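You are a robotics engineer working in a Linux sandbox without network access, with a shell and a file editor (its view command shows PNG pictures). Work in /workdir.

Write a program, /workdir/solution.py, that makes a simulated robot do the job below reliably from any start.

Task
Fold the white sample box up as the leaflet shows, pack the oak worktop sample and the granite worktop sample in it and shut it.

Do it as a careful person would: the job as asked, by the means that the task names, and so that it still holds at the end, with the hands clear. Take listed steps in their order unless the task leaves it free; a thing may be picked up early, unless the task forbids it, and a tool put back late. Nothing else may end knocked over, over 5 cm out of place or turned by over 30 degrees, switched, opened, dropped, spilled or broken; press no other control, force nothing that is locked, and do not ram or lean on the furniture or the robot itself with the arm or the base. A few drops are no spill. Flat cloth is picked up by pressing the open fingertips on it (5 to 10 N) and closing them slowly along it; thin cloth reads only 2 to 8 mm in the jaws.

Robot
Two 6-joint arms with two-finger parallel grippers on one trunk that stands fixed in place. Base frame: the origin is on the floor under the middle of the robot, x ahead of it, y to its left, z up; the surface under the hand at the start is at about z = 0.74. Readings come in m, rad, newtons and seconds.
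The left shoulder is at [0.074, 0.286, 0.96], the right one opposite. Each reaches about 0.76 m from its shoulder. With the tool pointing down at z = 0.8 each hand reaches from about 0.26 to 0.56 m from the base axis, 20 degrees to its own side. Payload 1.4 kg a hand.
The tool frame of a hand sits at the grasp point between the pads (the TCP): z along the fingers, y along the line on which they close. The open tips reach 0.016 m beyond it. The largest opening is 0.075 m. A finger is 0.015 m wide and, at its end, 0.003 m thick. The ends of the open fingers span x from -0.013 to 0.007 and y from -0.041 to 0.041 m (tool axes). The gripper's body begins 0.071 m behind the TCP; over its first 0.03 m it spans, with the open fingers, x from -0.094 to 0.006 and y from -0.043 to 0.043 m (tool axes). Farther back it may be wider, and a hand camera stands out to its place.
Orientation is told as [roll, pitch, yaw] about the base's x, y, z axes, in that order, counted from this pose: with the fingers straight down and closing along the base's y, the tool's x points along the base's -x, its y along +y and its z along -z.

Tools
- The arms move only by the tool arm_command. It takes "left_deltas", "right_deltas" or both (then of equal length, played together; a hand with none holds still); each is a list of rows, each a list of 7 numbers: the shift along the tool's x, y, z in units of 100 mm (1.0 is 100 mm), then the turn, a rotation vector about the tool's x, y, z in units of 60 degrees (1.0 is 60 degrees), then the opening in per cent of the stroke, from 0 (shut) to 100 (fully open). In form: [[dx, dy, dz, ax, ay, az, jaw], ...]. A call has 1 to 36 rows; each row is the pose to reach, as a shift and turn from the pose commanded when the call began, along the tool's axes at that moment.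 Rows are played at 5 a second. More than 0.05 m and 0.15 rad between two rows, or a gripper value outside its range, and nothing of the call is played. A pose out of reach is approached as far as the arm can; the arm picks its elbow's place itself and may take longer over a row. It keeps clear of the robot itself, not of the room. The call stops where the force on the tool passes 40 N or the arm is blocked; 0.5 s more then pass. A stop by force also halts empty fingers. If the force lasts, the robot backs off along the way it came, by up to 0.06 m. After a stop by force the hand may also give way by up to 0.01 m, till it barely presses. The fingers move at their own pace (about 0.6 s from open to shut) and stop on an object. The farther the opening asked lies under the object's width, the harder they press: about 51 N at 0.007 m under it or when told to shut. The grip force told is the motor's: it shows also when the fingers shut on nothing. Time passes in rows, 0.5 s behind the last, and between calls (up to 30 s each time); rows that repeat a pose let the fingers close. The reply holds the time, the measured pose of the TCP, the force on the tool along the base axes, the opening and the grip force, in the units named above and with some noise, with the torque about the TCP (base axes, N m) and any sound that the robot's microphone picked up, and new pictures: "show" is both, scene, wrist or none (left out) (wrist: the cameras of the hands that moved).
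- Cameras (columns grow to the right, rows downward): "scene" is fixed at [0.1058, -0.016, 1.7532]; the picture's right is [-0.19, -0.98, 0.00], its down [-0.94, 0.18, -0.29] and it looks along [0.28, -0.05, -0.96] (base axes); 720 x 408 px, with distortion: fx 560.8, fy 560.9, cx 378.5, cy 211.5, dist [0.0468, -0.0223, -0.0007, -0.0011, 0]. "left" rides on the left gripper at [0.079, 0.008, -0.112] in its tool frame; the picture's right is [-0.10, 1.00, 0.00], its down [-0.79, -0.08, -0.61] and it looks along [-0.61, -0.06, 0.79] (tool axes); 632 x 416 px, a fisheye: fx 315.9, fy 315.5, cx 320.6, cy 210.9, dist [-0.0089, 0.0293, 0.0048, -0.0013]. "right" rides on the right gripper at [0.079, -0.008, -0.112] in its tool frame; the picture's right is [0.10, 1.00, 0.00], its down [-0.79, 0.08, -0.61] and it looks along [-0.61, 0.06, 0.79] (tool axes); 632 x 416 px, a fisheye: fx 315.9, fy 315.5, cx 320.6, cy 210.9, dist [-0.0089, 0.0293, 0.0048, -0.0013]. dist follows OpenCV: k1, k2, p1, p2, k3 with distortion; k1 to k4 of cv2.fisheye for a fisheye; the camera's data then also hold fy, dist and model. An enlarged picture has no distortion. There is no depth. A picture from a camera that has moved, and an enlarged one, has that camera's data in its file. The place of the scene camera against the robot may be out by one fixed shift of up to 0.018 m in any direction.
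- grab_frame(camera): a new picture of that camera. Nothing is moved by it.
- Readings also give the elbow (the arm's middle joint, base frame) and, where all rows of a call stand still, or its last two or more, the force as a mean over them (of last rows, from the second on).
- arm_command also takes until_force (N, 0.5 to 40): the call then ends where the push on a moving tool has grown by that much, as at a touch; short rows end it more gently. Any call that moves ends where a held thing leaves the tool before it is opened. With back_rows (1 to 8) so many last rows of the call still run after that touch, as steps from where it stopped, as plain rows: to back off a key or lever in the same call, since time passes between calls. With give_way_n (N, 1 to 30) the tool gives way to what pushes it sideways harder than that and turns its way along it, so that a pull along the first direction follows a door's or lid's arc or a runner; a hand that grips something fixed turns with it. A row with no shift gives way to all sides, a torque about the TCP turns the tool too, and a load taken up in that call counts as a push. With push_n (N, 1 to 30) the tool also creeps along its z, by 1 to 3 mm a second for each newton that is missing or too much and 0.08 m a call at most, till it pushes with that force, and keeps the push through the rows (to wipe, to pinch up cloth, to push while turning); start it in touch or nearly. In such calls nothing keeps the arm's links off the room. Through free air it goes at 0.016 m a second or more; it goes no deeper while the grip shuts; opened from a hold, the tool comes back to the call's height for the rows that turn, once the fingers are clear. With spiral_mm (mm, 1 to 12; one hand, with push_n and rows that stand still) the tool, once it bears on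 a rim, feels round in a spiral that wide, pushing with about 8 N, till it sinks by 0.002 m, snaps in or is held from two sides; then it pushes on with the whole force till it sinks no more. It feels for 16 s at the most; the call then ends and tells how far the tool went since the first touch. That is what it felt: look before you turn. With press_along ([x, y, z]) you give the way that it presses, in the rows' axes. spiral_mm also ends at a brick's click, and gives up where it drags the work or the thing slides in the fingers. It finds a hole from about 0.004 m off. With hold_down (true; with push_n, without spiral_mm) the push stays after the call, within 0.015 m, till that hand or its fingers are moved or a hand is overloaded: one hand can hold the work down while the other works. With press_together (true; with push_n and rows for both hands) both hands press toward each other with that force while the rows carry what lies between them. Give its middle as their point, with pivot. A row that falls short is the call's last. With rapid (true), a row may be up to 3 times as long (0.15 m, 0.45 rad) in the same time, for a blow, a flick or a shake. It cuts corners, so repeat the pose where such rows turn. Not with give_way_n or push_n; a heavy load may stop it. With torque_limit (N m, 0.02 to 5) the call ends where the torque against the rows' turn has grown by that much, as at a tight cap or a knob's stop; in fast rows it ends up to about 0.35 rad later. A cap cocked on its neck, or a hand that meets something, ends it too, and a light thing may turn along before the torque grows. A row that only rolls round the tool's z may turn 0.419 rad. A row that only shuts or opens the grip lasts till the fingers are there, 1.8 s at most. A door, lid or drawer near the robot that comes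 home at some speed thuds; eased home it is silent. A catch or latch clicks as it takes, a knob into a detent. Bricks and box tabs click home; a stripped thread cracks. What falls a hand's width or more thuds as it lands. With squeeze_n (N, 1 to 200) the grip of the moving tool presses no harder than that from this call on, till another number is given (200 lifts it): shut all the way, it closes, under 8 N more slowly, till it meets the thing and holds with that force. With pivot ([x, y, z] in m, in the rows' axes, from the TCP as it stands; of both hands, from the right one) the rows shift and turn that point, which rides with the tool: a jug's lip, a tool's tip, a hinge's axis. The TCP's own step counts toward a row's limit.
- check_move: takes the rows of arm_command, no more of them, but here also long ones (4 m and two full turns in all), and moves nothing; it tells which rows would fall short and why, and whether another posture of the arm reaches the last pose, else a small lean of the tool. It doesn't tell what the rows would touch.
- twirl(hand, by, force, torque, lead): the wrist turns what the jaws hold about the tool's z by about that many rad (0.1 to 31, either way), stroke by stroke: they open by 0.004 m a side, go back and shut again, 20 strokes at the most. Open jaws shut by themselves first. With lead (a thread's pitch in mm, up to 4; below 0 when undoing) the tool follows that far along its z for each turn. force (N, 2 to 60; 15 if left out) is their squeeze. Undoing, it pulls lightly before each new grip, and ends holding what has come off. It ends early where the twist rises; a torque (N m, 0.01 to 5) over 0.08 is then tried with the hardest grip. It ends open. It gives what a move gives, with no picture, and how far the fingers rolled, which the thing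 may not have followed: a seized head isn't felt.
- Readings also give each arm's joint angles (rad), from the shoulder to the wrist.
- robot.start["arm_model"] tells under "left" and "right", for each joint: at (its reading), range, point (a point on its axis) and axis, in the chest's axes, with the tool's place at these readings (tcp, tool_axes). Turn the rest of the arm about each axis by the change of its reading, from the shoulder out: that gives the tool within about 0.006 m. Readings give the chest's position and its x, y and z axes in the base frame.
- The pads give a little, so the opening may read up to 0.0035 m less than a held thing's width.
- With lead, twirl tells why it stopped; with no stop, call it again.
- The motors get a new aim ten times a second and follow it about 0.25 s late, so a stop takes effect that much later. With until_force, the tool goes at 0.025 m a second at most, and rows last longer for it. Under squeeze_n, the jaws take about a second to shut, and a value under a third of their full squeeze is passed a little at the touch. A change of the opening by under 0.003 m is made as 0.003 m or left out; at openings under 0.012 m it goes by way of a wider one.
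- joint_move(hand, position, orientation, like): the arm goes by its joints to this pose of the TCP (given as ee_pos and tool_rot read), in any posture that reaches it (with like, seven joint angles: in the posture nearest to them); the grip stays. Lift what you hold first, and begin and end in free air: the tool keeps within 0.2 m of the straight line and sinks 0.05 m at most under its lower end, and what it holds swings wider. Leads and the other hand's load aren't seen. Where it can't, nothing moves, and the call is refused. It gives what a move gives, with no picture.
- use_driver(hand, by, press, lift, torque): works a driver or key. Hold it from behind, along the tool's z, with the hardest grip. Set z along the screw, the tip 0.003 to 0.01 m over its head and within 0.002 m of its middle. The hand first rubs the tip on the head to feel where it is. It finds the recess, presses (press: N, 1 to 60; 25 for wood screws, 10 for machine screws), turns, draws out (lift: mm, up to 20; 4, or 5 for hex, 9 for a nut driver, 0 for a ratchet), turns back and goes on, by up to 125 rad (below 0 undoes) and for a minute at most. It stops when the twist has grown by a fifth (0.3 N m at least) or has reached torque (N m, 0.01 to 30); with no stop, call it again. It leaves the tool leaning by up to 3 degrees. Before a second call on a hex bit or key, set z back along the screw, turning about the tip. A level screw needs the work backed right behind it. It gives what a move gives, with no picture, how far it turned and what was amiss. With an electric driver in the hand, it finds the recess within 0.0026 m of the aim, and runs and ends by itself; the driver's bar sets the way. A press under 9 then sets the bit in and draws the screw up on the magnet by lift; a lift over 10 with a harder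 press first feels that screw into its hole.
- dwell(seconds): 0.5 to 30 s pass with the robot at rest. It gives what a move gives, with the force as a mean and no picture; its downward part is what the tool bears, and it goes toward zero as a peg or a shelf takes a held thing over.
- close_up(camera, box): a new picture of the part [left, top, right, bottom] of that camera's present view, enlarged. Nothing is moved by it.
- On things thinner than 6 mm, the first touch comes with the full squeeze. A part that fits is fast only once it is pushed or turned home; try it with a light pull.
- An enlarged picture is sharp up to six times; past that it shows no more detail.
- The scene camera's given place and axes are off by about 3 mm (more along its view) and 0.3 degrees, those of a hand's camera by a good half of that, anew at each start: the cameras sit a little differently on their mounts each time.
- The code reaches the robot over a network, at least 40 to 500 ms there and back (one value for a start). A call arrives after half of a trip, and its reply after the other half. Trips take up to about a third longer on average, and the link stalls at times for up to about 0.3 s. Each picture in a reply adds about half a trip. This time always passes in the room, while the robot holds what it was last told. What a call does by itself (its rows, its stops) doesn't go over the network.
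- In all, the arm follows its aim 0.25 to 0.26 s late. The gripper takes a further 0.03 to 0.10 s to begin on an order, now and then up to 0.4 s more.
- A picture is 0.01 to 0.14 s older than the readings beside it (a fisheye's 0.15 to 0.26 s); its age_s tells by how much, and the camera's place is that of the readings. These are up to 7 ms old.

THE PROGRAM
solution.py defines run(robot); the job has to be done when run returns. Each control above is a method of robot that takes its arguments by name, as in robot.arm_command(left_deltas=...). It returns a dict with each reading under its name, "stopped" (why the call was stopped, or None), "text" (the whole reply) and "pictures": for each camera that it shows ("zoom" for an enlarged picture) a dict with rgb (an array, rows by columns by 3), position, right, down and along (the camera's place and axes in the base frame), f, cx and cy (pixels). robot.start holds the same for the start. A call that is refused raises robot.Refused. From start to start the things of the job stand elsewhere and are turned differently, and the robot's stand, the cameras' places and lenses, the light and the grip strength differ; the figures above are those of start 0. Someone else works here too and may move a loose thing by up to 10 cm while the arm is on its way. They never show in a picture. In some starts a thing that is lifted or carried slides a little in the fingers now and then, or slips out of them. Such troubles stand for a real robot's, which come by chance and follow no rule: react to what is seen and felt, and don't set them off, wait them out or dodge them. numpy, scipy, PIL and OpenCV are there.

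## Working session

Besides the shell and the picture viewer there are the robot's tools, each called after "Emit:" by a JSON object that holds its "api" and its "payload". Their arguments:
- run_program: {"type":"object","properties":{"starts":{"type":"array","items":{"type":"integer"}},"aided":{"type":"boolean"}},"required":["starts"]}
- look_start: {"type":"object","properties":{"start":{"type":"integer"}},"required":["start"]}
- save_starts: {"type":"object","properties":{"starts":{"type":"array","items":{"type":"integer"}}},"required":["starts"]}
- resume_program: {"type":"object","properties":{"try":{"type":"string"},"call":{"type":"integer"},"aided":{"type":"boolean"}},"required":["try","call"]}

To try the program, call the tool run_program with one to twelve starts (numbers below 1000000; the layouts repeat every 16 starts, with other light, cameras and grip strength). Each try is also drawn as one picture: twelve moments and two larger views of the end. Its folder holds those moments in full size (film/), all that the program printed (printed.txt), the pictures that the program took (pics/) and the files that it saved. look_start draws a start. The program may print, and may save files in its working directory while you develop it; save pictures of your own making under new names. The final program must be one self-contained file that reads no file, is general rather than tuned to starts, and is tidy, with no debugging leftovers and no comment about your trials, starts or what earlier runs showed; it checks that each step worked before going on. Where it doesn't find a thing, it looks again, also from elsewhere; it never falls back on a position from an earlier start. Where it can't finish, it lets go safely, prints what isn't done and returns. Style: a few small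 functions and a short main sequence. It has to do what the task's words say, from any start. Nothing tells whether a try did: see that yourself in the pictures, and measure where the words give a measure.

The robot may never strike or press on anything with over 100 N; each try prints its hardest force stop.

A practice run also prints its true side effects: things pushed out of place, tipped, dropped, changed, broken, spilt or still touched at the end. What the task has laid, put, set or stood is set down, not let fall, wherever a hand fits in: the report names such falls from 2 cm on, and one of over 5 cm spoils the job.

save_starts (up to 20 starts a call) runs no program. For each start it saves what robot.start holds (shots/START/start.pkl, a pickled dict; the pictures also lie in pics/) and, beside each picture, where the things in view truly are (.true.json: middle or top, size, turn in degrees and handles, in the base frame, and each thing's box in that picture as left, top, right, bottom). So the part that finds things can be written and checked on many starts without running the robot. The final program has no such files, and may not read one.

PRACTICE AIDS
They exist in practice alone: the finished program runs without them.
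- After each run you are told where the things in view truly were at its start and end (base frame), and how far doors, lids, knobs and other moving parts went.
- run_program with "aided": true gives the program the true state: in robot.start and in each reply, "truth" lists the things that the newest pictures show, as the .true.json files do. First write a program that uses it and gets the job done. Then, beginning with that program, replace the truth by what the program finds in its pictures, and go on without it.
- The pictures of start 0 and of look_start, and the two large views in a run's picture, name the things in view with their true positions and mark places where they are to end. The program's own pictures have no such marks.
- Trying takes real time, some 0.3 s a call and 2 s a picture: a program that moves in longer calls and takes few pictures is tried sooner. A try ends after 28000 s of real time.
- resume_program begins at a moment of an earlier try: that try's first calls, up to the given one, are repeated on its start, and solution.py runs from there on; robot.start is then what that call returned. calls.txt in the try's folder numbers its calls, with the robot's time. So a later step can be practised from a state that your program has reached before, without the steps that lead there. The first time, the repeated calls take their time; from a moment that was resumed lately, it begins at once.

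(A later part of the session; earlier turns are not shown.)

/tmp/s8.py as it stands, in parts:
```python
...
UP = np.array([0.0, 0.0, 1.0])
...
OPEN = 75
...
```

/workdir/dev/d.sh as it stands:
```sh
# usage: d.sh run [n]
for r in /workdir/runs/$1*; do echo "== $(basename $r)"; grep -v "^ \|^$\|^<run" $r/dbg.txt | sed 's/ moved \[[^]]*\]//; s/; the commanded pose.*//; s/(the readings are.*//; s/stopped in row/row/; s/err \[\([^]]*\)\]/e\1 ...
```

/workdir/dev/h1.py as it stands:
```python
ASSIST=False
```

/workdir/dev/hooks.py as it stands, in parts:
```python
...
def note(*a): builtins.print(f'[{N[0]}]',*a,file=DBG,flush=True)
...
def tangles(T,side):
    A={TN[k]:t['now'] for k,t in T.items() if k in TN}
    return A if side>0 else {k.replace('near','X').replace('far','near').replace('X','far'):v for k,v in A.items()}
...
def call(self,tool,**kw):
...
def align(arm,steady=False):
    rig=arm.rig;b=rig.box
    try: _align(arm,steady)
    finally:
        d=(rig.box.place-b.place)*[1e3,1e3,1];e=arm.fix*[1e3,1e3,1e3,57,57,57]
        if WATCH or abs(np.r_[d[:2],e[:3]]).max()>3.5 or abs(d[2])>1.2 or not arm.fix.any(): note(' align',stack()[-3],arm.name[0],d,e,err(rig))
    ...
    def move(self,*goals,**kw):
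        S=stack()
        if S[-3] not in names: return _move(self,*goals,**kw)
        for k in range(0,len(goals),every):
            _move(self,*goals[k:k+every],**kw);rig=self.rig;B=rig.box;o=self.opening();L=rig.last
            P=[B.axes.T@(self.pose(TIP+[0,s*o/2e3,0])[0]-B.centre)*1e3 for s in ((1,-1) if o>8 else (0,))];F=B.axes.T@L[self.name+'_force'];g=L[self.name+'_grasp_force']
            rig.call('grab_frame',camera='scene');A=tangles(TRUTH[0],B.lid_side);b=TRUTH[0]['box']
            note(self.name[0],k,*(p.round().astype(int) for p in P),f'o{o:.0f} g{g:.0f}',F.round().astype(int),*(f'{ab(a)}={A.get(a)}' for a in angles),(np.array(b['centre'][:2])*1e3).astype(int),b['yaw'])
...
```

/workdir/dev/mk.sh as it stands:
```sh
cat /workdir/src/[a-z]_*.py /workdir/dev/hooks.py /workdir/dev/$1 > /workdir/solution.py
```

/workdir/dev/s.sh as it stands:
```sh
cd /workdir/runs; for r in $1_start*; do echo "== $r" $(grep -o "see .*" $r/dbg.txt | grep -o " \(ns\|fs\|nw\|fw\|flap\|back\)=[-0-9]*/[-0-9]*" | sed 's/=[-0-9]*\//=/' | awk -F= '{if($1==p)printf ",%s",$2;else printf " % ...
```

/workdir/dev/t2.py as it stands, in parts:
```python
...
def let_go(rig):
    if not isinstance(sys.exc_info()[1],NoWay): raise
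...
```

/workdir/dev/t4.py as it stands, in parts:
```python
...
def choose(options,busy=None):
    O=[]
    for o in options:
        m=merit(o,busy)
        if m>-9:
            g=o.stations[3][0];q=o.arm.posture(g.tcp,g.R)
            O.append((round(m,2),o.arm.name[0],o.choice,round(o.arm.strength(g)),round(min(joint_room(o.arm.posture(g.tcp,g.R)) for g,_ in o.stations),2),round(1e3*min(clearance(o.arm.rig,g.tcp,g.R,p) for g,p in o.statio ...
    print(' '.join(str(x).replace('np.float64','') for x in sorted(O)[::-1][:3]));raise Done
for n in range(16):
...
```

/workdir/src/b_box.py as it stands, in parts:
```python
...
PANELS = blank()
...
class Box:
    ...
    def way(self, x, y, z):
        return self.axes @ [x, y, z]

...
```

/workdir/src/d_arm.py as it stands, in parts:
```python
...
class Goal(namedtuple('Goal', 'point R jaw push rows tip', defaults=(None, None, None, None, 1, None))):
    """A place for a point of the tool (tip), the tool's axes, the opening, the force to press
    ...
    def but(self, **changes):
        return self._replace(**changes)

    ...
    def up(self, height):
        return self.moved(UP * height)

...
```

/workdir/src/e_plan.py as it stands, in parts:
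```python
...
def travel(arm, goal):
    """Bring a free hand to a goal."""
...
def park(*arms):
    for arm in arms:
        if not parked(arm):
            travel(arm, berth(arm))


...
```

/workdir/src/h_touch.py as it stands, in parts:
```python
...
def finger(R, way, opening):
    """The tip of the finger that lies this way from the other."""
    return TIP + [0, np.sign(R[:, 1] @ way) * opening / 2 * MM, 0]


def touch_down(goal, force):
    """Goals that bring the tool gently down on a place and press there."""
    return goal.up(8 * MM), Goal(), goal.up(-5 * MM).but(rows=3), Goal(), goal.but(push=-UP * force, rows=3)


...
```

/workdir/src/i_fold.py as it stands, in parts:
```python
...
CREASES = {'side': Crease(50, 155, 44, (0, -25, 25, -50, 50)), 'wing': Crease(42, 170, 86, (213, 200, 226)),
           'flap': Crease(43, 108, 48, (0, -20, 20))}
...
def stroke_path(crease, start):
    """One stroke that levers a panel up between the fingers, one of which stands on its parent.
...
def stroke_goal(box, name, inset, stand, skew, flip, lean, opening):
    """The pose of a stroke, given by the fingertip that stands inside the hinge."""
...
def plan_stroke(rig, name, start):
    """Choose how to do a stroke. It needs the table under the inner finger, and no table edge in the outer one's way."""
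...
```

```bash
cd /workdir; sh dev/s.sh 143 7; grep -h survey runs/143*/dbg.txt | sed 's/np.float64//g' | cut -c1-150 | head -3; sh dev/d.sh 143_start17 22 170; sh dev/d.sh 143_start38 16 170
```

```text
== 143_start16 fs=7,23,39,58,83,88 ns=12,22,33,50,84,88 nw=22,39,82,91 fw=12,33,60,89 flap=24,44,56 back=18,36 flap=55 back=88 flap=85
[75] !! fold the far side up: row 10 (right hand):  40 N 
[255] !! raise the front wall: row 9 (right hand):  40 N 
[541] !! done
[542] real 1727
== 143_start17 ns=18,32,48,84,89 fs=0,0,0,0,0,0,0,1,4,7,20,36,50,82,87,87,87
[125] !! fold the far side up: row 28 (right hand): the arm was blocked 
[337] !! raise the front wall: row 10 (right hand):  40 N 
[385] !! raise the front wall: the box is not as it was
[434] !! fold the far back ear in: a pose is out of reach
[492] !! END could not fold the far back ear in
[492] real 1544
== 143_start23 fs=10,26,42,60,84,88 ns=18,27,40,57,84,88 nw=22,36,57,87,92 fw=13,33,61,89 flap=24,41,49,55 back=18,36 flap=55 back=88 flap=85
[247] !! raise the front wall: row 10 (right hand):  40 N 
[265] !! roll the front wall over and lock it: the box is not as it was
[284] !! raise the front wall: the fingers missed the card
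[426] !! fold the far wing up: row 9 (left hand):  40 N 
[556] !! done
[557] real 1735
== 143_start24 ns=20,33,49,84,89 fs=11,28,44,60,84,88 nw=24,39,80,90,93 fw=14,34,60,89 flap=23,39,50,56 back=19,35,88 flap=85
[437] !! done
[438] real 1513
== 143_start26 ns=6,20,31,44,58,84,89 fs=4,9,25,40,58,83,83 nw=26,48,86,92 fw=11,31,54,88 flap=23,45,55 back=18,36 flap=55,55 back=88 flap=85
[137] !! fold the far side up: row 28 (right hand): the arm was blocked 
[462] !! done
[463] real 1473
== 143_start28 fs=2,17,30,44,59,82,87 ns=15,24,32,45,58,84 fs=84 ns=89 nw=21,40,80,90 fw=0,0,4,12,33,58,89 flap=6,25,36,56 back=17,36 fw=88,88,88 flap=55 fw=88 back=88 flap=85
[341] !! fold the near wing up: row 12 (right hand):  40 N 
[565] !! done
[566] real 1738
== 143_start30 ns=16,29,44,58,84,89 fs=0,0,0,0,0,0,0,0,0,1,5,16,32,48,82,88 nw=22,34,56,85,91 fw=13,33,60,90 flap=24,43,56 back=18,36,88 flap=85
[134] !! fold the far side up: row 28 (right hand): the arm was blocked 
[557] !! done
[558] real 1765
== 143_start31 ns=19,33,47,84,89 fs=16,32,46,84,88 nw=22,35,56,86,90 fw=12,36,62,90 flap=25,44,50 back=17,35 flap=50,50,50 back=88 flap=85
[417] !! pack the oak sample: a pose is out of reach
[474] !! done
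[475] real 1508
== 143_start36 fs=11,27,43,58,80,86 ns=12,25,34,45,58,84,88,81 nw=24,38,55,87,92 fw=12,36,62,89 flap=23,42,53 back=18,35,88 flap=86
[230] !! raise the front wall: row 10 (right hand):  40 N 
[247] !! raise the front wall: row 9 (right hand):  40 N 
[519] !! done
[520] real 1598
== 143_start37 fs=12,26,39,55,83,87 ns=13,28,38,54,84,89 nw=13,31,55,86,92 fw=15,35,59,90 flap=24,40,49,55 back=17,35 flap=55 back=88 flap=85
[471] !! done
[472] real 1520
== 143_start38 fs=0,0,0,11,27,45,61,82,88 ns=15,28,40,56,84,89 nw=20,31,50,80,88,92 fw=3,4,10,31,55,90 flap=20,33,33 fw=86 flap=52 back=18,36 flap=52 back=88 flap=85 back=88 flap=85 back=88 flap=85,85 back=88 flap=85 back=88 flap=85 back=88 flap=85
[63] !! fold the far side up: row 15 (right hand):  40 N 
[547] !! slide the box within reach: the fingers missed the card
[605] !! END could not slide the box within reach
[605] real 1805
== 143_start9 fs=1,4,5,8,25,41,56,58,58,58,58,59,59,83,88 ns=20,35,54,84,89 nw=21,41,79,90 fw=12,33,57,89 flap=26,48,57 back=18,35 flap=57,57 back=88 flap=85
[71] !! fold the far side up: row 28 (right hand): the arm was blocked 
[186] !! slide the box within reach: a pose is out of reach
[580] !! done
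[581] real 1759
[48] survey err [-20.8   0.4] 0.0 0.1880000000000001 {-1: (-0.72), 1: (0.5560000000000012)} ((0.5160000000000005), (-0.1999999999999995), (0.224000000
[46] survey err [-6.7  2.4] -0.3 0.35200000000000026 {-1: (-0.6239999999999999), 1: (0.7080000000000013)} ((0.7280000000000006), (-0.1879999999999991)
[46] survey err [-18.1  -5. ] -0.4 0.24400000000000016 {-1: (-0.72), 1: (0.6000000000000012)} ((0.6080000000000005), (-0.36799999999999927), (0.208000
== 143_start17
[383] see front=1/45* top=1/44* fs=91/87* e1. 3.6 0.7 0.58 0.71
[385] align reach_under_front r [0. 0. 0.] [0. 0. 0. 0. 0. 0.] e1. 3.6 0.7
[385] !! raise the front wall: the box is not as it was; looking again
[391] see front=44/45 top=49/44* fs=91/87* e-1. 1.9 0.7 0.78 0.86
[394] align hold l [-6.5 0.1 -1.2] [ 0.3 -0. 0. -0.3 -0.2 -0. ] e-7.5 1.9 -0.5
[403] ['heard: click, click']
[412] see front=87/89 top=55/92* inner=67/88* e-6.2 2.3 -0.3 0.89 0.81
[427] see nbe=86/88 e-8.3 4. -0.3 0.81 0.97
[433] align take l [ 0.7 -4.1 0. ] [-0.4 0. 0.2 0.1 -0.5 -0.1] e-7.5 1.7 -0.0
[434] !! fold the far back ear in: a pose is out of reach; looking again
[443] see fbe=-14/-13 e-7.9 3.7 -0.2 0.90 0.97
[449] align take l [-0.9 -7.8 -0.2] [-0.6 -0.1 -1. 0.2 -0.7 -0. ] e-7.1 1.3 -0.1
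[450] !! fold the far back ear in: a pose is out of reach; looking again
[459] see fbe=-13/-12 e-7.9 3.8 -0.4 0.90 0.97
[466] see e-6.8 5.2 0.3 0.84 0.97
[473] !! fold the far back ear in: a pose is out of reach; looking again
[482] see fbe=-13/-12 e-8.3 3.3 -0.2 0.90 0.97
[486] !! fold the far back ear in: a pose is out of reach; looking again
[492] see fbe=-12/-12 e-8.2 4.1 -0.3 0.95 0.82
[492] !! END could not fold the far back ear in
[492] ['fold_box', 'fold_ears', 'fold', 'repeat', 'ensure']
[492] real 1544
== 143_start38
[547] !! slide the box within reach: the fingers missed the card; looking again
[553] see back=83/88* flap=58/85* e-4.8 1.2 -0.5 0.82 0.70
[555] align take r [-4. -1.9 0.4] [-0. -0.1 0.3 0.3 -0. -0.1] e-8.8 -0.7 -0.0
[560] see back=83/88* flap=58/85* e-4.7 0.5 0.6 0.83 0.70
[567] !! slide the box within reach: the fingers missed the card; looking again
[573] see flap=58/85* e-3.6 3.9 -0.1 0.83 0.83
[576] align take r [-4.1 -4.4 -0.1] [ 0.1 0.2 -0. 0.3 -0.2 -0.2] e-7.7 -0.5 -0.2
[577] !! slide the box within reach: the fingers missed the card; looking again
[583] see back=82/88* lid=100/95* flap=58/85* e-5.5 -0.2 -0.1 0.79 0.67
[585] align take r [-4. -2.2 0.1] [ 0. 0.1 -0.5 0.2 -0.1 -0.2] e-9.5 -2.5 -0.0
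[586] !! slide the box within reach: the fingers missed the card; looking again
[592] see back=82/88* lid=101/95* flap=58/85* e-5.8 -0.8 0.7 0.78 0.70
[605] see back=81/88* lid=101/95* flap=58/85* e-2.1 1.4 0.4 0.73
[605] !! END could not slide the box within reach
[605] ['shut_box', 'ensure', '<lambda>', 'at_work_place', 'tidy_up', 'ensure']
[605] real 1805
```

```bash
cd /workdir/dev; python3 fl.py 143_start17 143_start30 143_start38 143_start9 143_start28 143_start24 143_start31 | grep -v " n[sw] \| flap" | cut -c1-150; grep -n "fs=\|!!" ../runs/143_start9/dbg.txt | cut -c1-150 | head -22; grep "fs=" ../runs/143_start30/dbg.txt | cut -c1-100 | head -10
```

```text
== 143_start17
132 fs 0 r in(-19,-0.9) out(55,-4.3) o74 g0 F-2,20 sk-19
143 fs 0 r in(-19,-0.4) out(56,-3.5) o74 g0 F0,20 sk-18
154 fs 0 r in(-19,-0.6) out(56,-4.1) o74 g0 F-8,20 sk-18
165 fs 0 r in(-18,-0.6) out(56,-3.9) o74 g0 F1,19 sk-18
176 fs 0 r in(-18,-0.4) out(56,-3.7) o74 g0 F-0,19 sk-18
194 fs 0 r in(-17,-0.8) out(58,-4.1) o74 g0 F-3,20 sk-19
205 fs 0 r in(-17,-0.7) out(57,-3.8) o74 g0 F1,19 sk-19
216 fs 1 r in(-18,-0.8) out(57,-4.2) o74 g0 F-3,19 sk-18
227 fs 4 r in(-17,-1.0) out(57,-4.2) o74 g0 F0,19 sk-19
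238 fs 7 r in(-18,-0.4) out(55,-4.0) o74 g0 F-2,20 sk-18
== 143_start30
130 fs 0 r in(-17,-0.4) out(57,-3.5) o74 g0 F-3,19 sk-18 | r in(-17,-2.8) out(26,7.2) o44 g0 F2,18 sk-18
141 fs 0 r in(-16,-0.2) out(58,-2.9) o74 g0 F-8,19 sk-18
149 fs 0 r in(-16,3.0) out(58,-0.8) o74 g0 F-2,20 sk-18 | r in(-17,-0.2) out(28,10.2) o46 g0 F4,19 sk-19
157 fs 0 r in(-16,-0.2) out(58,-3.1) o74 g0 F-6,20 sk-18 | r in(-18,-2.7) out(26,7.3) o45 g0 F3,18 sk-19
168 fs 0 r in(-17,0.0) out(57,-2.8) o74 g0 F-1,20 sk-19
176 fs 0 r in(-17,0.2) out(57,-2.7) o74 g0 F-6,20 sk-18 | r in(-16,-2.2) out(28,8.2) o45 g0 F1,19 sk-18
184 fs 0 r in(-16,-0.2) out(58,-3.0) o74 g0 F-8,19 sk-18 | r in(-18,-2.6) out(26,7.3) o45 g0 F3,20 sk-19
195 fs 0 r in(-17,0.2) out(57,-2.8) o74 g0 F-3,19 sk-18
203 fs 0 r in(-16,3.2) out(58,-0.7) o74 g0 F-8,19 sk-18 | r in(-16,0.1) out(27,10.3) o44 g0 F4,19 sk-19
214 fs 1 r in(-16,0.1) out(58,-2.5) o74 g0 F-3,19 sk-29
225 fs 5 r in(-16,3.6) out(58,-0.1) o74 g0 F-5,19 sk-18
233 fs 16 r in(-15,3.0) out(59,-0.3) o74 g0 F-2,19 sk-18 | r in(-16,0.2) out(40,15.0) o58 g8 F3,19 sk-20
444 fw 13 l in(-25,1.4) out(48,-3.3) o74 g0 F-3,20 sk-1 | l in(-26,-1.8) out(32,13.2) o60 g9 F5,20 sk-0
== 143_start38
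59 fs 0 r in(-15,0.5) out(60,-3.7) o75 g0 F-7,18 sk0 | r in(-13,-2.6) out(31,8.1) o45 g0 F5,18 sk-0
69 fs 0 r in(-16,0.7) out(59,-3.7) o75 g0 F-2,20 sk-0
77 fs 0 r in(-21,0.9) out(53,-4.7) o74 g0 F-4,21 sk0 | r in(-14,-3.2) out(31,7.6) o46 g0 F4,19 sk-1
85 fs 11 r in(-20,0.1) out(54,-5.0) o74 g0 F-7,20 sk1 | r in(-17,-3.5) out(40,10.0) o58 g12 F5,18 sk-1
402 fw 3 l in(-26,0.9) out(48,-3.4) o75 g0 F-5,19 sk-2 | l in(-22,-2.3) out(20,7.9) o43 g0 F4,20 sk-0
410 fw 4 l in(-26,0.9) out(48,-3.6) o75 g0 F-7,19 sk-1 | l in(-23,-2.5) out(20,7.7) o44 g0 F8,19 sk-0
418 fw 10 l in(-26,0.9) out(48,-3.4) o75 g0 F-6,19 sk-1 | l in(-13,-1.5) out(30,10.4) o44 g7 F5,15 sk0
== 143_start9
67 fs 1 r in(-17,1.1) out(57,-1.6) o75 g0 F-5,22 sk-28 | r in(-16,-0.3) out(29,10.1) o46 g0 F1,20 sk-29
78 fs 4 r in(-16,0.9) out(58,-1.9) o74 g0 F-9,21 sk-29
86 fs 5 r in(-15,1.2) out(59,-1.7) o74 g0 F-10,20 sk-29 | r in(-11,0.4) out(33,12.2) o45 g0 F2,19 sk-29
97 fs 8 r in(-16,1.2) out(58,-1.5) o74 g0 F0,20 sk-29
457 fw 12 l in(-22,4.2) out(52,0.3) o74 g0 F-9,22 sk-1 | l in(-21,1.3) out(35,16.4) o58 g7 F2,21 sk0
== 143_start28
71 fs 2 r in(-13,-0.4) out(62,-2.5) o75 g0 F-1,19 sk1 | r in(-13,-0.5) out(31,10.8) o46 g0 F3,19 sk0
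79 fs 17 r in(-14,-0.4) out(60,-2.5) o74 g0 F-3,18 sk1 | r in(-17,-1.3) out(43,13.3) o61 g8 F5,20 sk-0
389 fw 0 r in(-24,1.6) out(50,-2.0) o74 g0 F-6,19 sk1 | r in(-25,-0.8) out(17,8.7) o44 g0 F5,17 sk0
397 fw 0 r in(-23,1.4) out(52,-2.3) o74 g0 F-6,18 sk1 | r in(-24,-1.3) out(19,8.7) o44 g0 F6,17 sk0
405 fw 4 r in(-24,1.2) out(50,-2.5) o74 g0 F-8,18 sk1 | r in(-20,-0.1) out(22,10.3) o44 g0 F3,17 sk0
413 fw 12 r in(-27,2.4) out(48,-2.1) o74 g0 F-5,18 sk1 | r in(-21,-0.8) out(32,13.2) o56 g7 F6,17 sk0
== 143_start24
118 fs 11 r in(-16,0.4) out(58,-3.1) o74 g0 F-8,19 sk-8 | r in(-15,-2.3) out(42,12.8) o59 g8 F6,18 sk-9
318 fw 14 l in(-23,1.5) out(51,-2.3) o74 g0 F-7,21 sk-2 | l in(-25,-1.5) out(35,14.3) o62 g10 F2,20 sk-2
== 143_start31
123 fs 16 r in(-15,1.9) out(59,-1.5) o74 g0 F-1,20 sk-17 | r in(-22,-1.0) out(39,13.4) o62 g9 F8,19 sk-19
342 fw 12 l in(-24,0.9) out(49,-3.8) o74 g0 F-6,22 sk-1 | l in(-27,-2.5) out(32,12.3) o60 g8 F7,19 sk-1
8:[67] see fs=1/1 moved [ 3.9 -2.   0. ] err [17.3 -4.8] -0.9 1.00 0.95
10:[71] !! fold the far side up: stopped in row 28 (right hand): the arm was blocked (hand on something outside); the commanded pose is now the measur
12:[78] see fs=4/4 moved [-5.3 -1.1 -0.4] err [17.1 -6.2] -0.7 1.00 0.95
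13:[86] see fs=5/5 moved [ 3.2 -0.7  0.3] err [17.1 -5.8] -0.5 1.00 0.96
15:[90] !! fold the far side up: stopped in row 28 (right hand): the arm was blocked (hand on something outside); the commanded pose is now the measur
17:[97] see fs=8/8 moved [-3.9 -0.3 -0.5] err [17.1 -6.4] -0.3 1.00 0.93
18:[104] see fs=24/25 moved [-2.1  1.7 -0. ] err [17.4 -5. ] -0.5 1.00 0.95
19:[111] see fs=36/41* moved [-0.1  1.6  0.3] err [16.5 -4.5] -0.4 1.00 0.89
20:[118] see fs=36/56* moved [0.6 2.1 0.1] err [16.1 -5. ] -0.4 0.99 0.86
21:[125] see fs=28/58* moved [1.9 1.4 0.1] err [16.7 -4.7] 0.0 0.98 0.86
22:[132] see fs=31/58* moved [-0.4  2.1  0.6] err [16.1 -4.2] -0.8 0.99 0.88
23:[139] see fs=31/58* moved [-0.3  1.8  0.3] err [15.8 -4.5] -0.8 0.99 0.88
24:[146] see fs=35/58* moved [-0.5  1.5  0.2] err [15.7 -5.2] -0.7 0.98 0.88
25:[153] see fs=28/59* fbe=4/0* moved [0.7 0.8 0.4] err [16.4 -5.3] -0.4 0.98 0.87
26:[160] see fs=54/59* moved [0.3 1.1 0.4] err [16.7 -6.2] -0.4 0.99 0.87
27:[174] see fs=84/83 ffe=-9/-8 fbe=-8/-8 moved [-3.1 -0.4 -0.7] err [17.9 -5.3] -0.3 0.99 0.82
30:[186] !! slide the box within reach: a pose is out of reach; looking again
33:[212] see fs=89/88 ffe=-15/-15 fbe=-17/-15 moved [-1.3 -2.9 -0.2] err [18.1 -5. ] -0.6 0.98 0.94
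89:[580] !! done
[130] see fs=0/0 moved [1.2 0.1 0.4] err [-1.1 -1.1] 0.6 1.00 0.97
[141] see fs=0/0 moved [-3.1  0.6 -0.3] err [-1.  -2.3] -0.0 1.00 0.99
[149] see fs=0/0 moved [1.7 0.5 0.5] err [-1.  -1.8] 0.2 1.00 0.97
[157] see fs=1/0 moved [1.4 0.6 0.4] err [-1.2 -1.8] 0.4 1.00 0.95
[168] see fs=0/0 moved [-2.1  1.3 -0.2] err [-0.9 -2.2] -0.2 1.00 0.95
[176] see fs=0/0 moved [ 1.5 -0.3  0.4] err [-1.6 -1.2] -0.0 1.00 0.94
[184] see fs=0/0 moved [1.6 0.4 0.5] err [-1.6 -1.5] 0.1 1.00 0.96
[195] see fs=0/0 moved [-3.3  1.3 -0.5] err [-0.5 -2.9] 0.3 1.00 0.97
[203] see fs=1/0 moved [ 1.9 -0.9  0.6] err [-1.6 -1.7] 0.7 1.00 0.95
[214] see fs=1/1 moved [-4.5  0.2 -1.1] err [-0.6 -2.4] 0.4 1.00 0.98
```

```bash
cd /workdir/dev; cat > h2.py <<'E'
FROM=('143_start30',130);WATCH=();ASSIST=False
def state_line(arm,name):
    rig=arm.rig;B=rig.box;p,Rm=arm.pose();o=arm.opening();w=B.way(*PANELS[name].outward,0);h=PANELS[name].hinge
    t=[p+Rm@finger(Rm,s*w,o) for s in (-1,1)];F=np.array(rig.last[arm.name+'_force'])
    rig.call('grab_frame',camera='scene');A=tangles(TRUTH[0],B.lid_side)
    return f"[in {(t[0]-B.centre)@w*1e3-h:.0f} dz{(t[1][2]-t[0][2])*1e3:.1f} o{o:.0f} F{F@w:.0f},{F[2]:.0f} a={A[name]}]"
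def probe(rig,name,dip,push,squeeze=12,skew=None):
    crease=CREASES[name.split()[-1]];inset,last,path=stroke_path(crease,0)
    arm,choice=plan_stroke(rig,name,0)[:2];outward=rig.box.way(*PANELS[name].outward,0);press=-20*UP;inward=-outward*push
    def pose(lean,opening): return stroke_goal(rig.box,name,*choice,lean,opening)
    park(arm.other);travel(arm,pose(dip,OPEN).up(0.065).but(jaw=OPEN));align(arm)
    arm.move(*touch_down(pose(dip,OPEN),13),Goal(push=press,rows=3));out=[state_line(arm,name)]
    opening=inset+crease.length+1.5
    def g(lean,rows): return pose(lean,opening).but(jaw=opening-22,push=press+inward,rows=rows)
    arm.move(pose(dip,opening).but(push=press+inward,rows=2),g(dip,6),squeeze_n=squeeze);out.append(state_line(arm,name))
    for lean,rows in ((0,8),(4,4),(8,4)):
        arm.move(g(lean,rows));out.append(state_line(arm,name))
    arm.move(g(2,3),pose(2,OPEN).but(jaw=OPEN,push=press,rows=4),Goal(push=0.3*press,rows=3),Goal(rows=2),pose(0,OPEN).up(0.065))
    note(dip,push,choice,*out)
def main(rig):
    for dip,push in ((-3.5,5),(-6,5),(-8,5),(-6,8),(-1.5,5),(-3.5,8)):
        try: probe(rig,'far side',dip,push)
        except Setback as e: note('setback',str(e)[:60]);let_go(rig)
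E
sh mk.sh h2.py
```

```text
(no output)
```

Emit:
{"api": "resume_program", "payload": {"try": "143_start30", "call": 130, "aided": true}}

```text
start 30: the program ran to its end; ended at 581 s after 82 calls; force stops 0; side effects: none; picture: runs/144_start30/film.png
truly, at the start (base frame, m): white sample box middle [0.458, 0.014, 0.741], turned 32.0 degrees; oak worktop sample middle [0.394, 0.396, 0.75], turned 167.0 degrees; white sample box inside top [0.457, 0.016, 0.743], turned 32.0 degrees; granite worktop sample middle [0.455, -0.303, 0.75], turned -41.0 degrees; white sample box left lid wing middle [0.267, 0.132, 0.741], turned to 0.0 degrees (shut 90.0, open 0.0); white sample box lid middle [0.354, 0.182, 0.741], turned to -0.0 degrees (shut 90.0, open 0.0); white sample box left front ear middle [0.417, -0.131, 0.741], turned to -0.0 degrees (shut 90.0, open 0.0); white sample box left back ear middle [0.31, 0.042, 0.741], turned to 0.0 degrees (shut 90.0, open 0.0); white sample box back wall middle [0.404, 0.1, 0.741], turned to -0.0 degrees (shut 90.0, open 0.0); white sample box left side middle [0.363, -0.044, 0.741], turned to 0.0 degrees (shut 90.0, open 0.0); white sample box lid flap middle [0.306, 0.26, 0.741], turned to 0.0 degrees (shut 90.0, open 0.0); white sample box right lid wing middle [0.438, 0.238, 0.741], turned to 0.0 degrees (shut 90.0, open 0.0); white sample box front wall middle [0.511, -0.072, 0.741], turned to -0.0 degrees (shut 90.0, open 0.0); white sample box wall top middle [0.525, -0.096, 0.741], turned to -0.0 degrees (shut 90.0, open 0.0); white sample box inner wall middle [0.54, -0.119, 0.741], turned to -0.0 degrees (shut 90.0, open 0.0); white sample box right back ear middle [0.499, 0.158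, 0.741], turned to 0.0 degrees (shut 90.0, open 0.0)
truly, at the end (base frame, m): white sample box middle [0.377, -0.023, 0.741], turned -1.0 degrees; oak worktop sample middle [0.394, 0.396, 0.75], turned 167.0 degrees; white sample box inside top [0.377, -0.021, 0.743], turned -1.0 degrees; granite worktop sample middle [0.495, -0.439, 0.75], turned -91.0 degrees; white sample box right side middle [0.488, -0.026, 0.742], turned to 1.8 degrees (shut 90.0, open 0.0); white sample box right front ear middle [0.486, -0.128, 0.743], turned to 0.9 degrees (shut 90.0, open 0.0); white sample box right back ear middle [0.491, 0.075, 0.742], turned to 0.1 degrees (shut 90.0, open 0.0); white sample box front wall middle [0.375, -0.124, 0.742], turned to 0.2 degrees (shut 90.0, open 0.0); white sample box wall top middle [0.374, -0.152, 0.742], turned to -0.0 degrees (shut 90.0, open 0.0); white sample box back wall middle [0.38, 0.078, 0.742], turned to 0.1 degrees (shut 90.0, open 0.0); white sample box inner wall middle [0.373, -0.18, 0.742], turned to -0.0 degrees (shut 90.0, open 0.0); white sample box left side middle [0.29, -0.021, 0.766], turned to 88.4 degrees (shut 90.0, open 0.0); white sample box left front ear middle [0.277, -0.121, 0.766], turned to -22.0 degrees (shut 90.0, open 0.0); white sample box right lid wing middle [0.483, 0.175, 0.742], turned to 0.1 degrees (shut 90.0, open 0.0); white sample box left back ear middle [0.282, 0.078, 0.766], turned to -22.3 degrees (shut 90.0, open 0.0); white sample box lid middle [0.382, 0.174, 0.742], turned to -0.1 degrees (shut 90.0, open 0.0)
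truly, parts that move: white sample box left lid wing turns from 90 (shut) to 0 (open) degrees: 0 at the start, 0 to 0 on the way, 0 at the end; white sample box lid turns from 90 (shut) to 0 (open) degrees: -0 at the start, -0.2 to -0 on the way, -0.1 at the end; white sample box left front ear turns from 90 (shut) to 0 (open) degrees: -0 at the start, -22.2 to -0 on the way, -22 at the end; white sample box left back ear turns from 90 (shut) to 0 (open) degrees: 0 at the start, -22.4 to 0.1 on the way, -22.3 at the end; white sample box back wall turns from 90 (shut) to 0 (open) degrees: -0 at the start, -0.1 to 0.1 on the way, 0.1 at the end; white sample box left side turns from 90 (shut) to 0 (open) degrees: 0 at the start, 0 to 142.7 on the way, 88.4 at the end; white sample box lid flap turns from 90 (shut) to 0 (open) degrees: 0 at the start, 0 to 0.1 on the way, 0.1 at the end; white sample box right lid wing turns from 90 (shut) to 0 (open) degrees: 0 at the start, 0 to 0.1 on the way, 0.1 at the end
```

```bash
cd /workdir; cat runs/144*/dbg.txt | cut -c1-260
```

```text
[143] -3.5 5 (np.float64(16.0), -50, 20, -1) [in -17 dz-3.1 o74 F-8,17 a=0.1] [in -14 dz-3.0 o61 F2,19 a=0.0] [in -16 dz-0.2 o61 F7,18 a=3.6] [in -16 dz3.7 o60 F7,16 a=8.2] [in -17 dz7.6 o59 F7,17 a=13.0]
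[154] STOP stopped in row 4 (right hand): the arm was blocked (hand on something outside); the comman ['move', 'play', 'play']
[154] setback stopped in row 4 (right hand): the arm was blocked (hand on 
[159] swing
[160]  align probe r [-3.5  1.8 -1.1] [-0.3 -1.  -1.3  0.  -0.2  0. ] err [-1.  -3.2] -0.1
[167] STOP stopped in row 4 (right hand): the arm was blocked (hand on something outside); the comman ['move', 'play', 'play']
[167] setback stopped in row 4 (right hand): the arm was blocked (hand on 
[173]  align probe r [-3.6  4.5  0. ] [-0.2 -0.3 -1.3  0.2 -0.2  0. ] err [-2.6 -0.8] -0.1
[182] STOP stopped in row 4 (right hand): the arm was blocked (hand on something outside); the comman ['move', 'play', 'play']
[182] setback stopped in row 4 (right hand): the arm was blocked (hand on 
[187]  align probe r [-11.    0.5  -2.2] [-0.6  0.9 -1.   0.1 -0.2 -0. ] err [-1.6 -1.3] -0.3
[198] -1.5 5 (np.float64(16.0), -50, 20, 1) [in -27 dz-3.4 o74 F-5,20 a=-0.3] [in -13 dz-1.0 o47 F2,18 a=-0.1] [in -14 dz-0.3 o46 F1,19 a=0.1] [in -14 dz2.1 o46 F6,19 a=0.0] [in -15 dz5.3 o46 F6,17 a=0.1]
[200] swing
[201]  align probe r [-5.4  1.4 -0.3] [-0.3  0.3 -1.7  0.1  0.   0.1] err [-2.  -0.9] 0.4
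[212] -3.5 8 (np.float64(16.0), -25, 20, 1) [in -15 dz-3.1 o74 F-3,17 a=0.1] [in -20 dz-4.0 o63 F6,18 a=0.1] [in -20 dz-1.7 o63 F10,19 a=2.8] [in -23 dz2.2 o62 F7,17 a=7.1] [in -25 dz5.3 o60 F9,17 a=10.3]
[212] real 113
```

```bash
cd /workdir; wc -l src/*.py; cat src/z_main.py
```

```text
  151 src/a_base.py
  142 src/b_box.py
  276 src/c_see.py
  236 src/d_arm.py
  158 src/e_plan.py
  106 src/f_find.py
   73 src/g_watch.py
   98 src/h_touch.py
  308 src/i_fold.py
  135 src/j_lid.py
  202 src/k_samples.py
  195 src/z_main.py
 2080 total
# ------------------------------------------------------------------- the job

def ensure(rig, what, done, action, check, tries=4):
    """Repeat an action till a look shows that it has worked."""
    for _ in range(tries):
        if done():
            return
        try:
            action()
        except Setback as setback:
            print(f'{what}: {setback}; looking again')
            let_go(rig)
        check()
    if not done():
        raise Unfinished(f'could not {what}')


def slide_box(rig):
    """Grip a standing side and slide the box to the work place."""
    def way():
        return [rig.box.shifted((work_place(rig).place - rig.box.place) * share) for share in np.linspace(0, 1, 4)]

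    sides = [(name, PANELS[name].outward[0]) for name in ('near side', 'far side') if rig.box.angles[name] > 70]
    option = choose(option for (name, s), arm in itertools.product(sides, rig.arms)
                    for option in grip_options(arm, way(), name, [(122 * s, y) for y in (30, 0, 50, -30)], (-s, 0)))
    park(option.arm.other)
    take(option, {}, 38)
    path = [grip_goal(shape, *option.choice).but(rows=4) for shape in way()[1:]]
    option.arm.move(*path, Goal(rows=2), *letting_go(path[-1]))


def drag_blank(rig):
    """Press on the blank, which has no side to grip yet, and drag it a little towards or away from the robot."""
    arm = rig.arms[int(rig.box.at(0, 60, 0)[1] < 0)]
    way = np.array([np.sign(work_place(rig).place[0] - rig.box.place[0]), 0, 0])
    park(arm.other)
    hold(arm, [(-30, 60, 3), (-50, 60, 3), (-50, 20, 3)], 16, arm.side * rig.box.lid_side)
    arm.move(arm.aim.moved(0.032 * way).but(push=arm.aim.push + 6 * way, rows=10), Goal(push=arm.aim.push, rows=3))
    lift_off(arm)
    inspect(rig, {})


def has_standing_side(box):
    return max(box.angles['near side'], box.angles['far side']) > 74


def tidy_up(rig):
    """Clear the samples out of the way and bring the box to the work place, once it can be gripped."""
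    def placed():
        x, y, yaw = rig.box.place - work_place(rig).place
        return np.hypot(x, y) < 0.014 and abs(yaw) < 4.5

    if not has_standing_side(rig.box):
        return
    for name in list(rig.samples):
        ensure(rig, f'move the {name} sample aside', lambda: not in_the_way(rig, rig.samples[name]),
               lambda: carry_sample(rig, name, side_spots), lambda: find_samples(rig, [name]))
    ensure(rig, 'slide the box within reach', placed, lambda: slide_box(rig), lambda: inspect(rig, {}))


def at_work_place(rig, action):
    """Do an action with the box at the work place or, if it cannot be reached there, a little off it."""
    for rig.nudge in (rig.nudge, 0.025, -0.025, 0.045, -0.045, 0):
        tidy_up(rig)
        try:
            return action()
        except NoWay:
            let_go(rig)
        if not has_standing_side(rig.box):
            drag_blank(rig)
    raise NoWay('no way to reach it')


def fold(rig, what, action, least, ranges, *expected, tries=4, slack=0):
    """Repeat an action till the folds have their least angles; ranges tell what the folds may come to.

    Folds that come within the slack of these angles get three more tries and then pass.
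    """
    def repeat(short, tries):
        ensure(rig, what, lambda: all(rig.box.angles[name] >= angle - short for name, angle in least.items()),
               lambda: at_work_place(rig, action), lambda: inspect(rig, ranges, *expected), tries)

    rig.nudge = 0
    repeat(slack, tries)
    with contextlib.suppress(Unfinished):
        repeat(0, 3)
    repeat(slack, tries)


def fold_up(rig, name):
    fold(rig, f'fold the {name} up', lambda: lever(rig, name), {name: CREASES[name.split()[-1]].least},
         {name: (0, 110)}, *({name: angle} for angle in (15, 35, 60, 85)), tries=14, slack=6)


def fold_sides(rig):
    """Begin with the side that is easier to reach where the box happens to lie."""
    def trouble(where):
        try:
            return plan_stroke(rig, f'{where} side', 0).cost - rig.box.angles[f'{where} side']
        except NoWay:
            return np.inf

    def stand_up(name):
        with contextlib.suppress(NoWay):
            if rig.box.angles[name] > 36:
                return press_side(rig, name)
        lever(rig, name)

    for where in sorted(('near', 'far'), key=trouble):
        side, ears = f'{where} side', (f'{where} front ear', f'{where} back ear')
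        fold_up(rig, side)
        fold(rig, f'stand the {side} upright', lambda: stand_up(side), {side: 85},
             {side: (10, 100), **dict.fromkeys(ears, (-36, 4))}, {side: 88, **dict.fromkeys(ears, -16)}, tries=7, slack=8)


def fold_ears(rig, end):
    for name in (f'near {end} ear', f'far {end} ear'):
        fold(rig, f'fold the {name} in', lambda: fold_ear(rig, name), {name: 79}, {name: (-30, 110)}, {name: 87}, slack=9)


def fold_front(rig):
    def rolled():
        return rig.box.angles['front'] > 74

    def roll():
        if not rolled():
            fold_ears(rig, 'front')
            fold(rig, 'raise the front wall', lambda: crease_front(rig), {'front': 33, 'top': 33},
                 {'front': (0, 70), 'top': (0, 72)}, CURLED)
        at_work_place(rig, lambda: (lock_front if rolled() else roll_front)(rig))

    def look():
        inspect(rig, {'front': (10, 94), 'top': (10, 94)}, LOCKED, SPRUNG, CURLED)
        if rolled():
            rig.box = rig.box.folded(LOCKED)
        else:
            inspect(rig, {'inner': (0, 80), 'near front ear': (-30, 110), 'far front ear': (-30, 110)})

    ensure(rig, 'roll the front wall over and lock it', lambda: rig.clicked and rolled(), roll, look, 6)


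def fold_box(rig):
    fold_sides(rig)
    fold_front(rig)
    fold_ears(rig, 'back')
    for name in ('near wing', 'far wing', 'flap'):
        rig.near_wing_due = name == 'near wing'
        fold_up(rig, name)
    ranges = {'back': (0, 70), 'lid': (-4, 30)}
    fold(rig, 'lift the lid', lambda: lift_lid(rig), {'back': 14}, ranges, {'back': 19})
    fold(rig, 'raise the back wall', lambda: raise_back(rig), {'back': 28}, ranges, {'back': 35})


def pack_samples(rig):
    def carry(name):
        at_work_place(rig, lambda: carry_sample(rig, name, box_spots))

    for name in ('oak', 'granite'):
        ensure(rig, f'pack the {name} sample', lambda: name in rig.packed, lambda: carry(name),
               lambda: check_packing(rig, name), 6)


def shut_box(rig):
    """Shut the lid till it is seen to stay down and to hide the oak, as an open box has much the same outline."""
    def shut():
        return rig.box.angles['back'] > 82 and rig.box.angles['lid'] > 88

    def look():
        ranges, sprung = {'back': (10, 80), 'lid': (0, 80), 'flap': (-10, 100)}, {'back': 50, 'lid': 43, 'flap': 68}
        view = inspect(rig, {**ranges, 'back': (10, 94), 'lid': (0, 100)}, sprung, SHUT)
        if rig.box.angles['back'] > 82 and not shut():
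            rig.box = rig.box.folded(SHUT)
            view = inspect(rig, {'lid': (60, 100)})
        inside = np.linalg.norm(PLAN - rig.box.centre[:2], axis=2) < 0.11
        if shut() and spot_sample('oak', view, inside, rig.box.folded(sprung))[0] > 0.55:
            rig.box = rig.box.folded(sprung)
            inspect(rig, ranges)

    ensure(rig, 'shut the lid', shut, lambda: at_work_place(rig, lambda: shut_lid(rig)), look, 6)


def run(robot):
    rig = Rig(robot)
    try:
        survey(rig)
        find_samples(rig, ('oak', 'granite'))
        fold_box(rig)
        pack_samples(rig)
        shut_box(rig)
        print('The box is folded, packed and shut.')
    except (Unfinished, Setback) as trouble:
        print(f'Not finished: {trouble}.')
        let_go(rig)
    with contextlib.suppress(Setback):
        park(*rig.arms)
```

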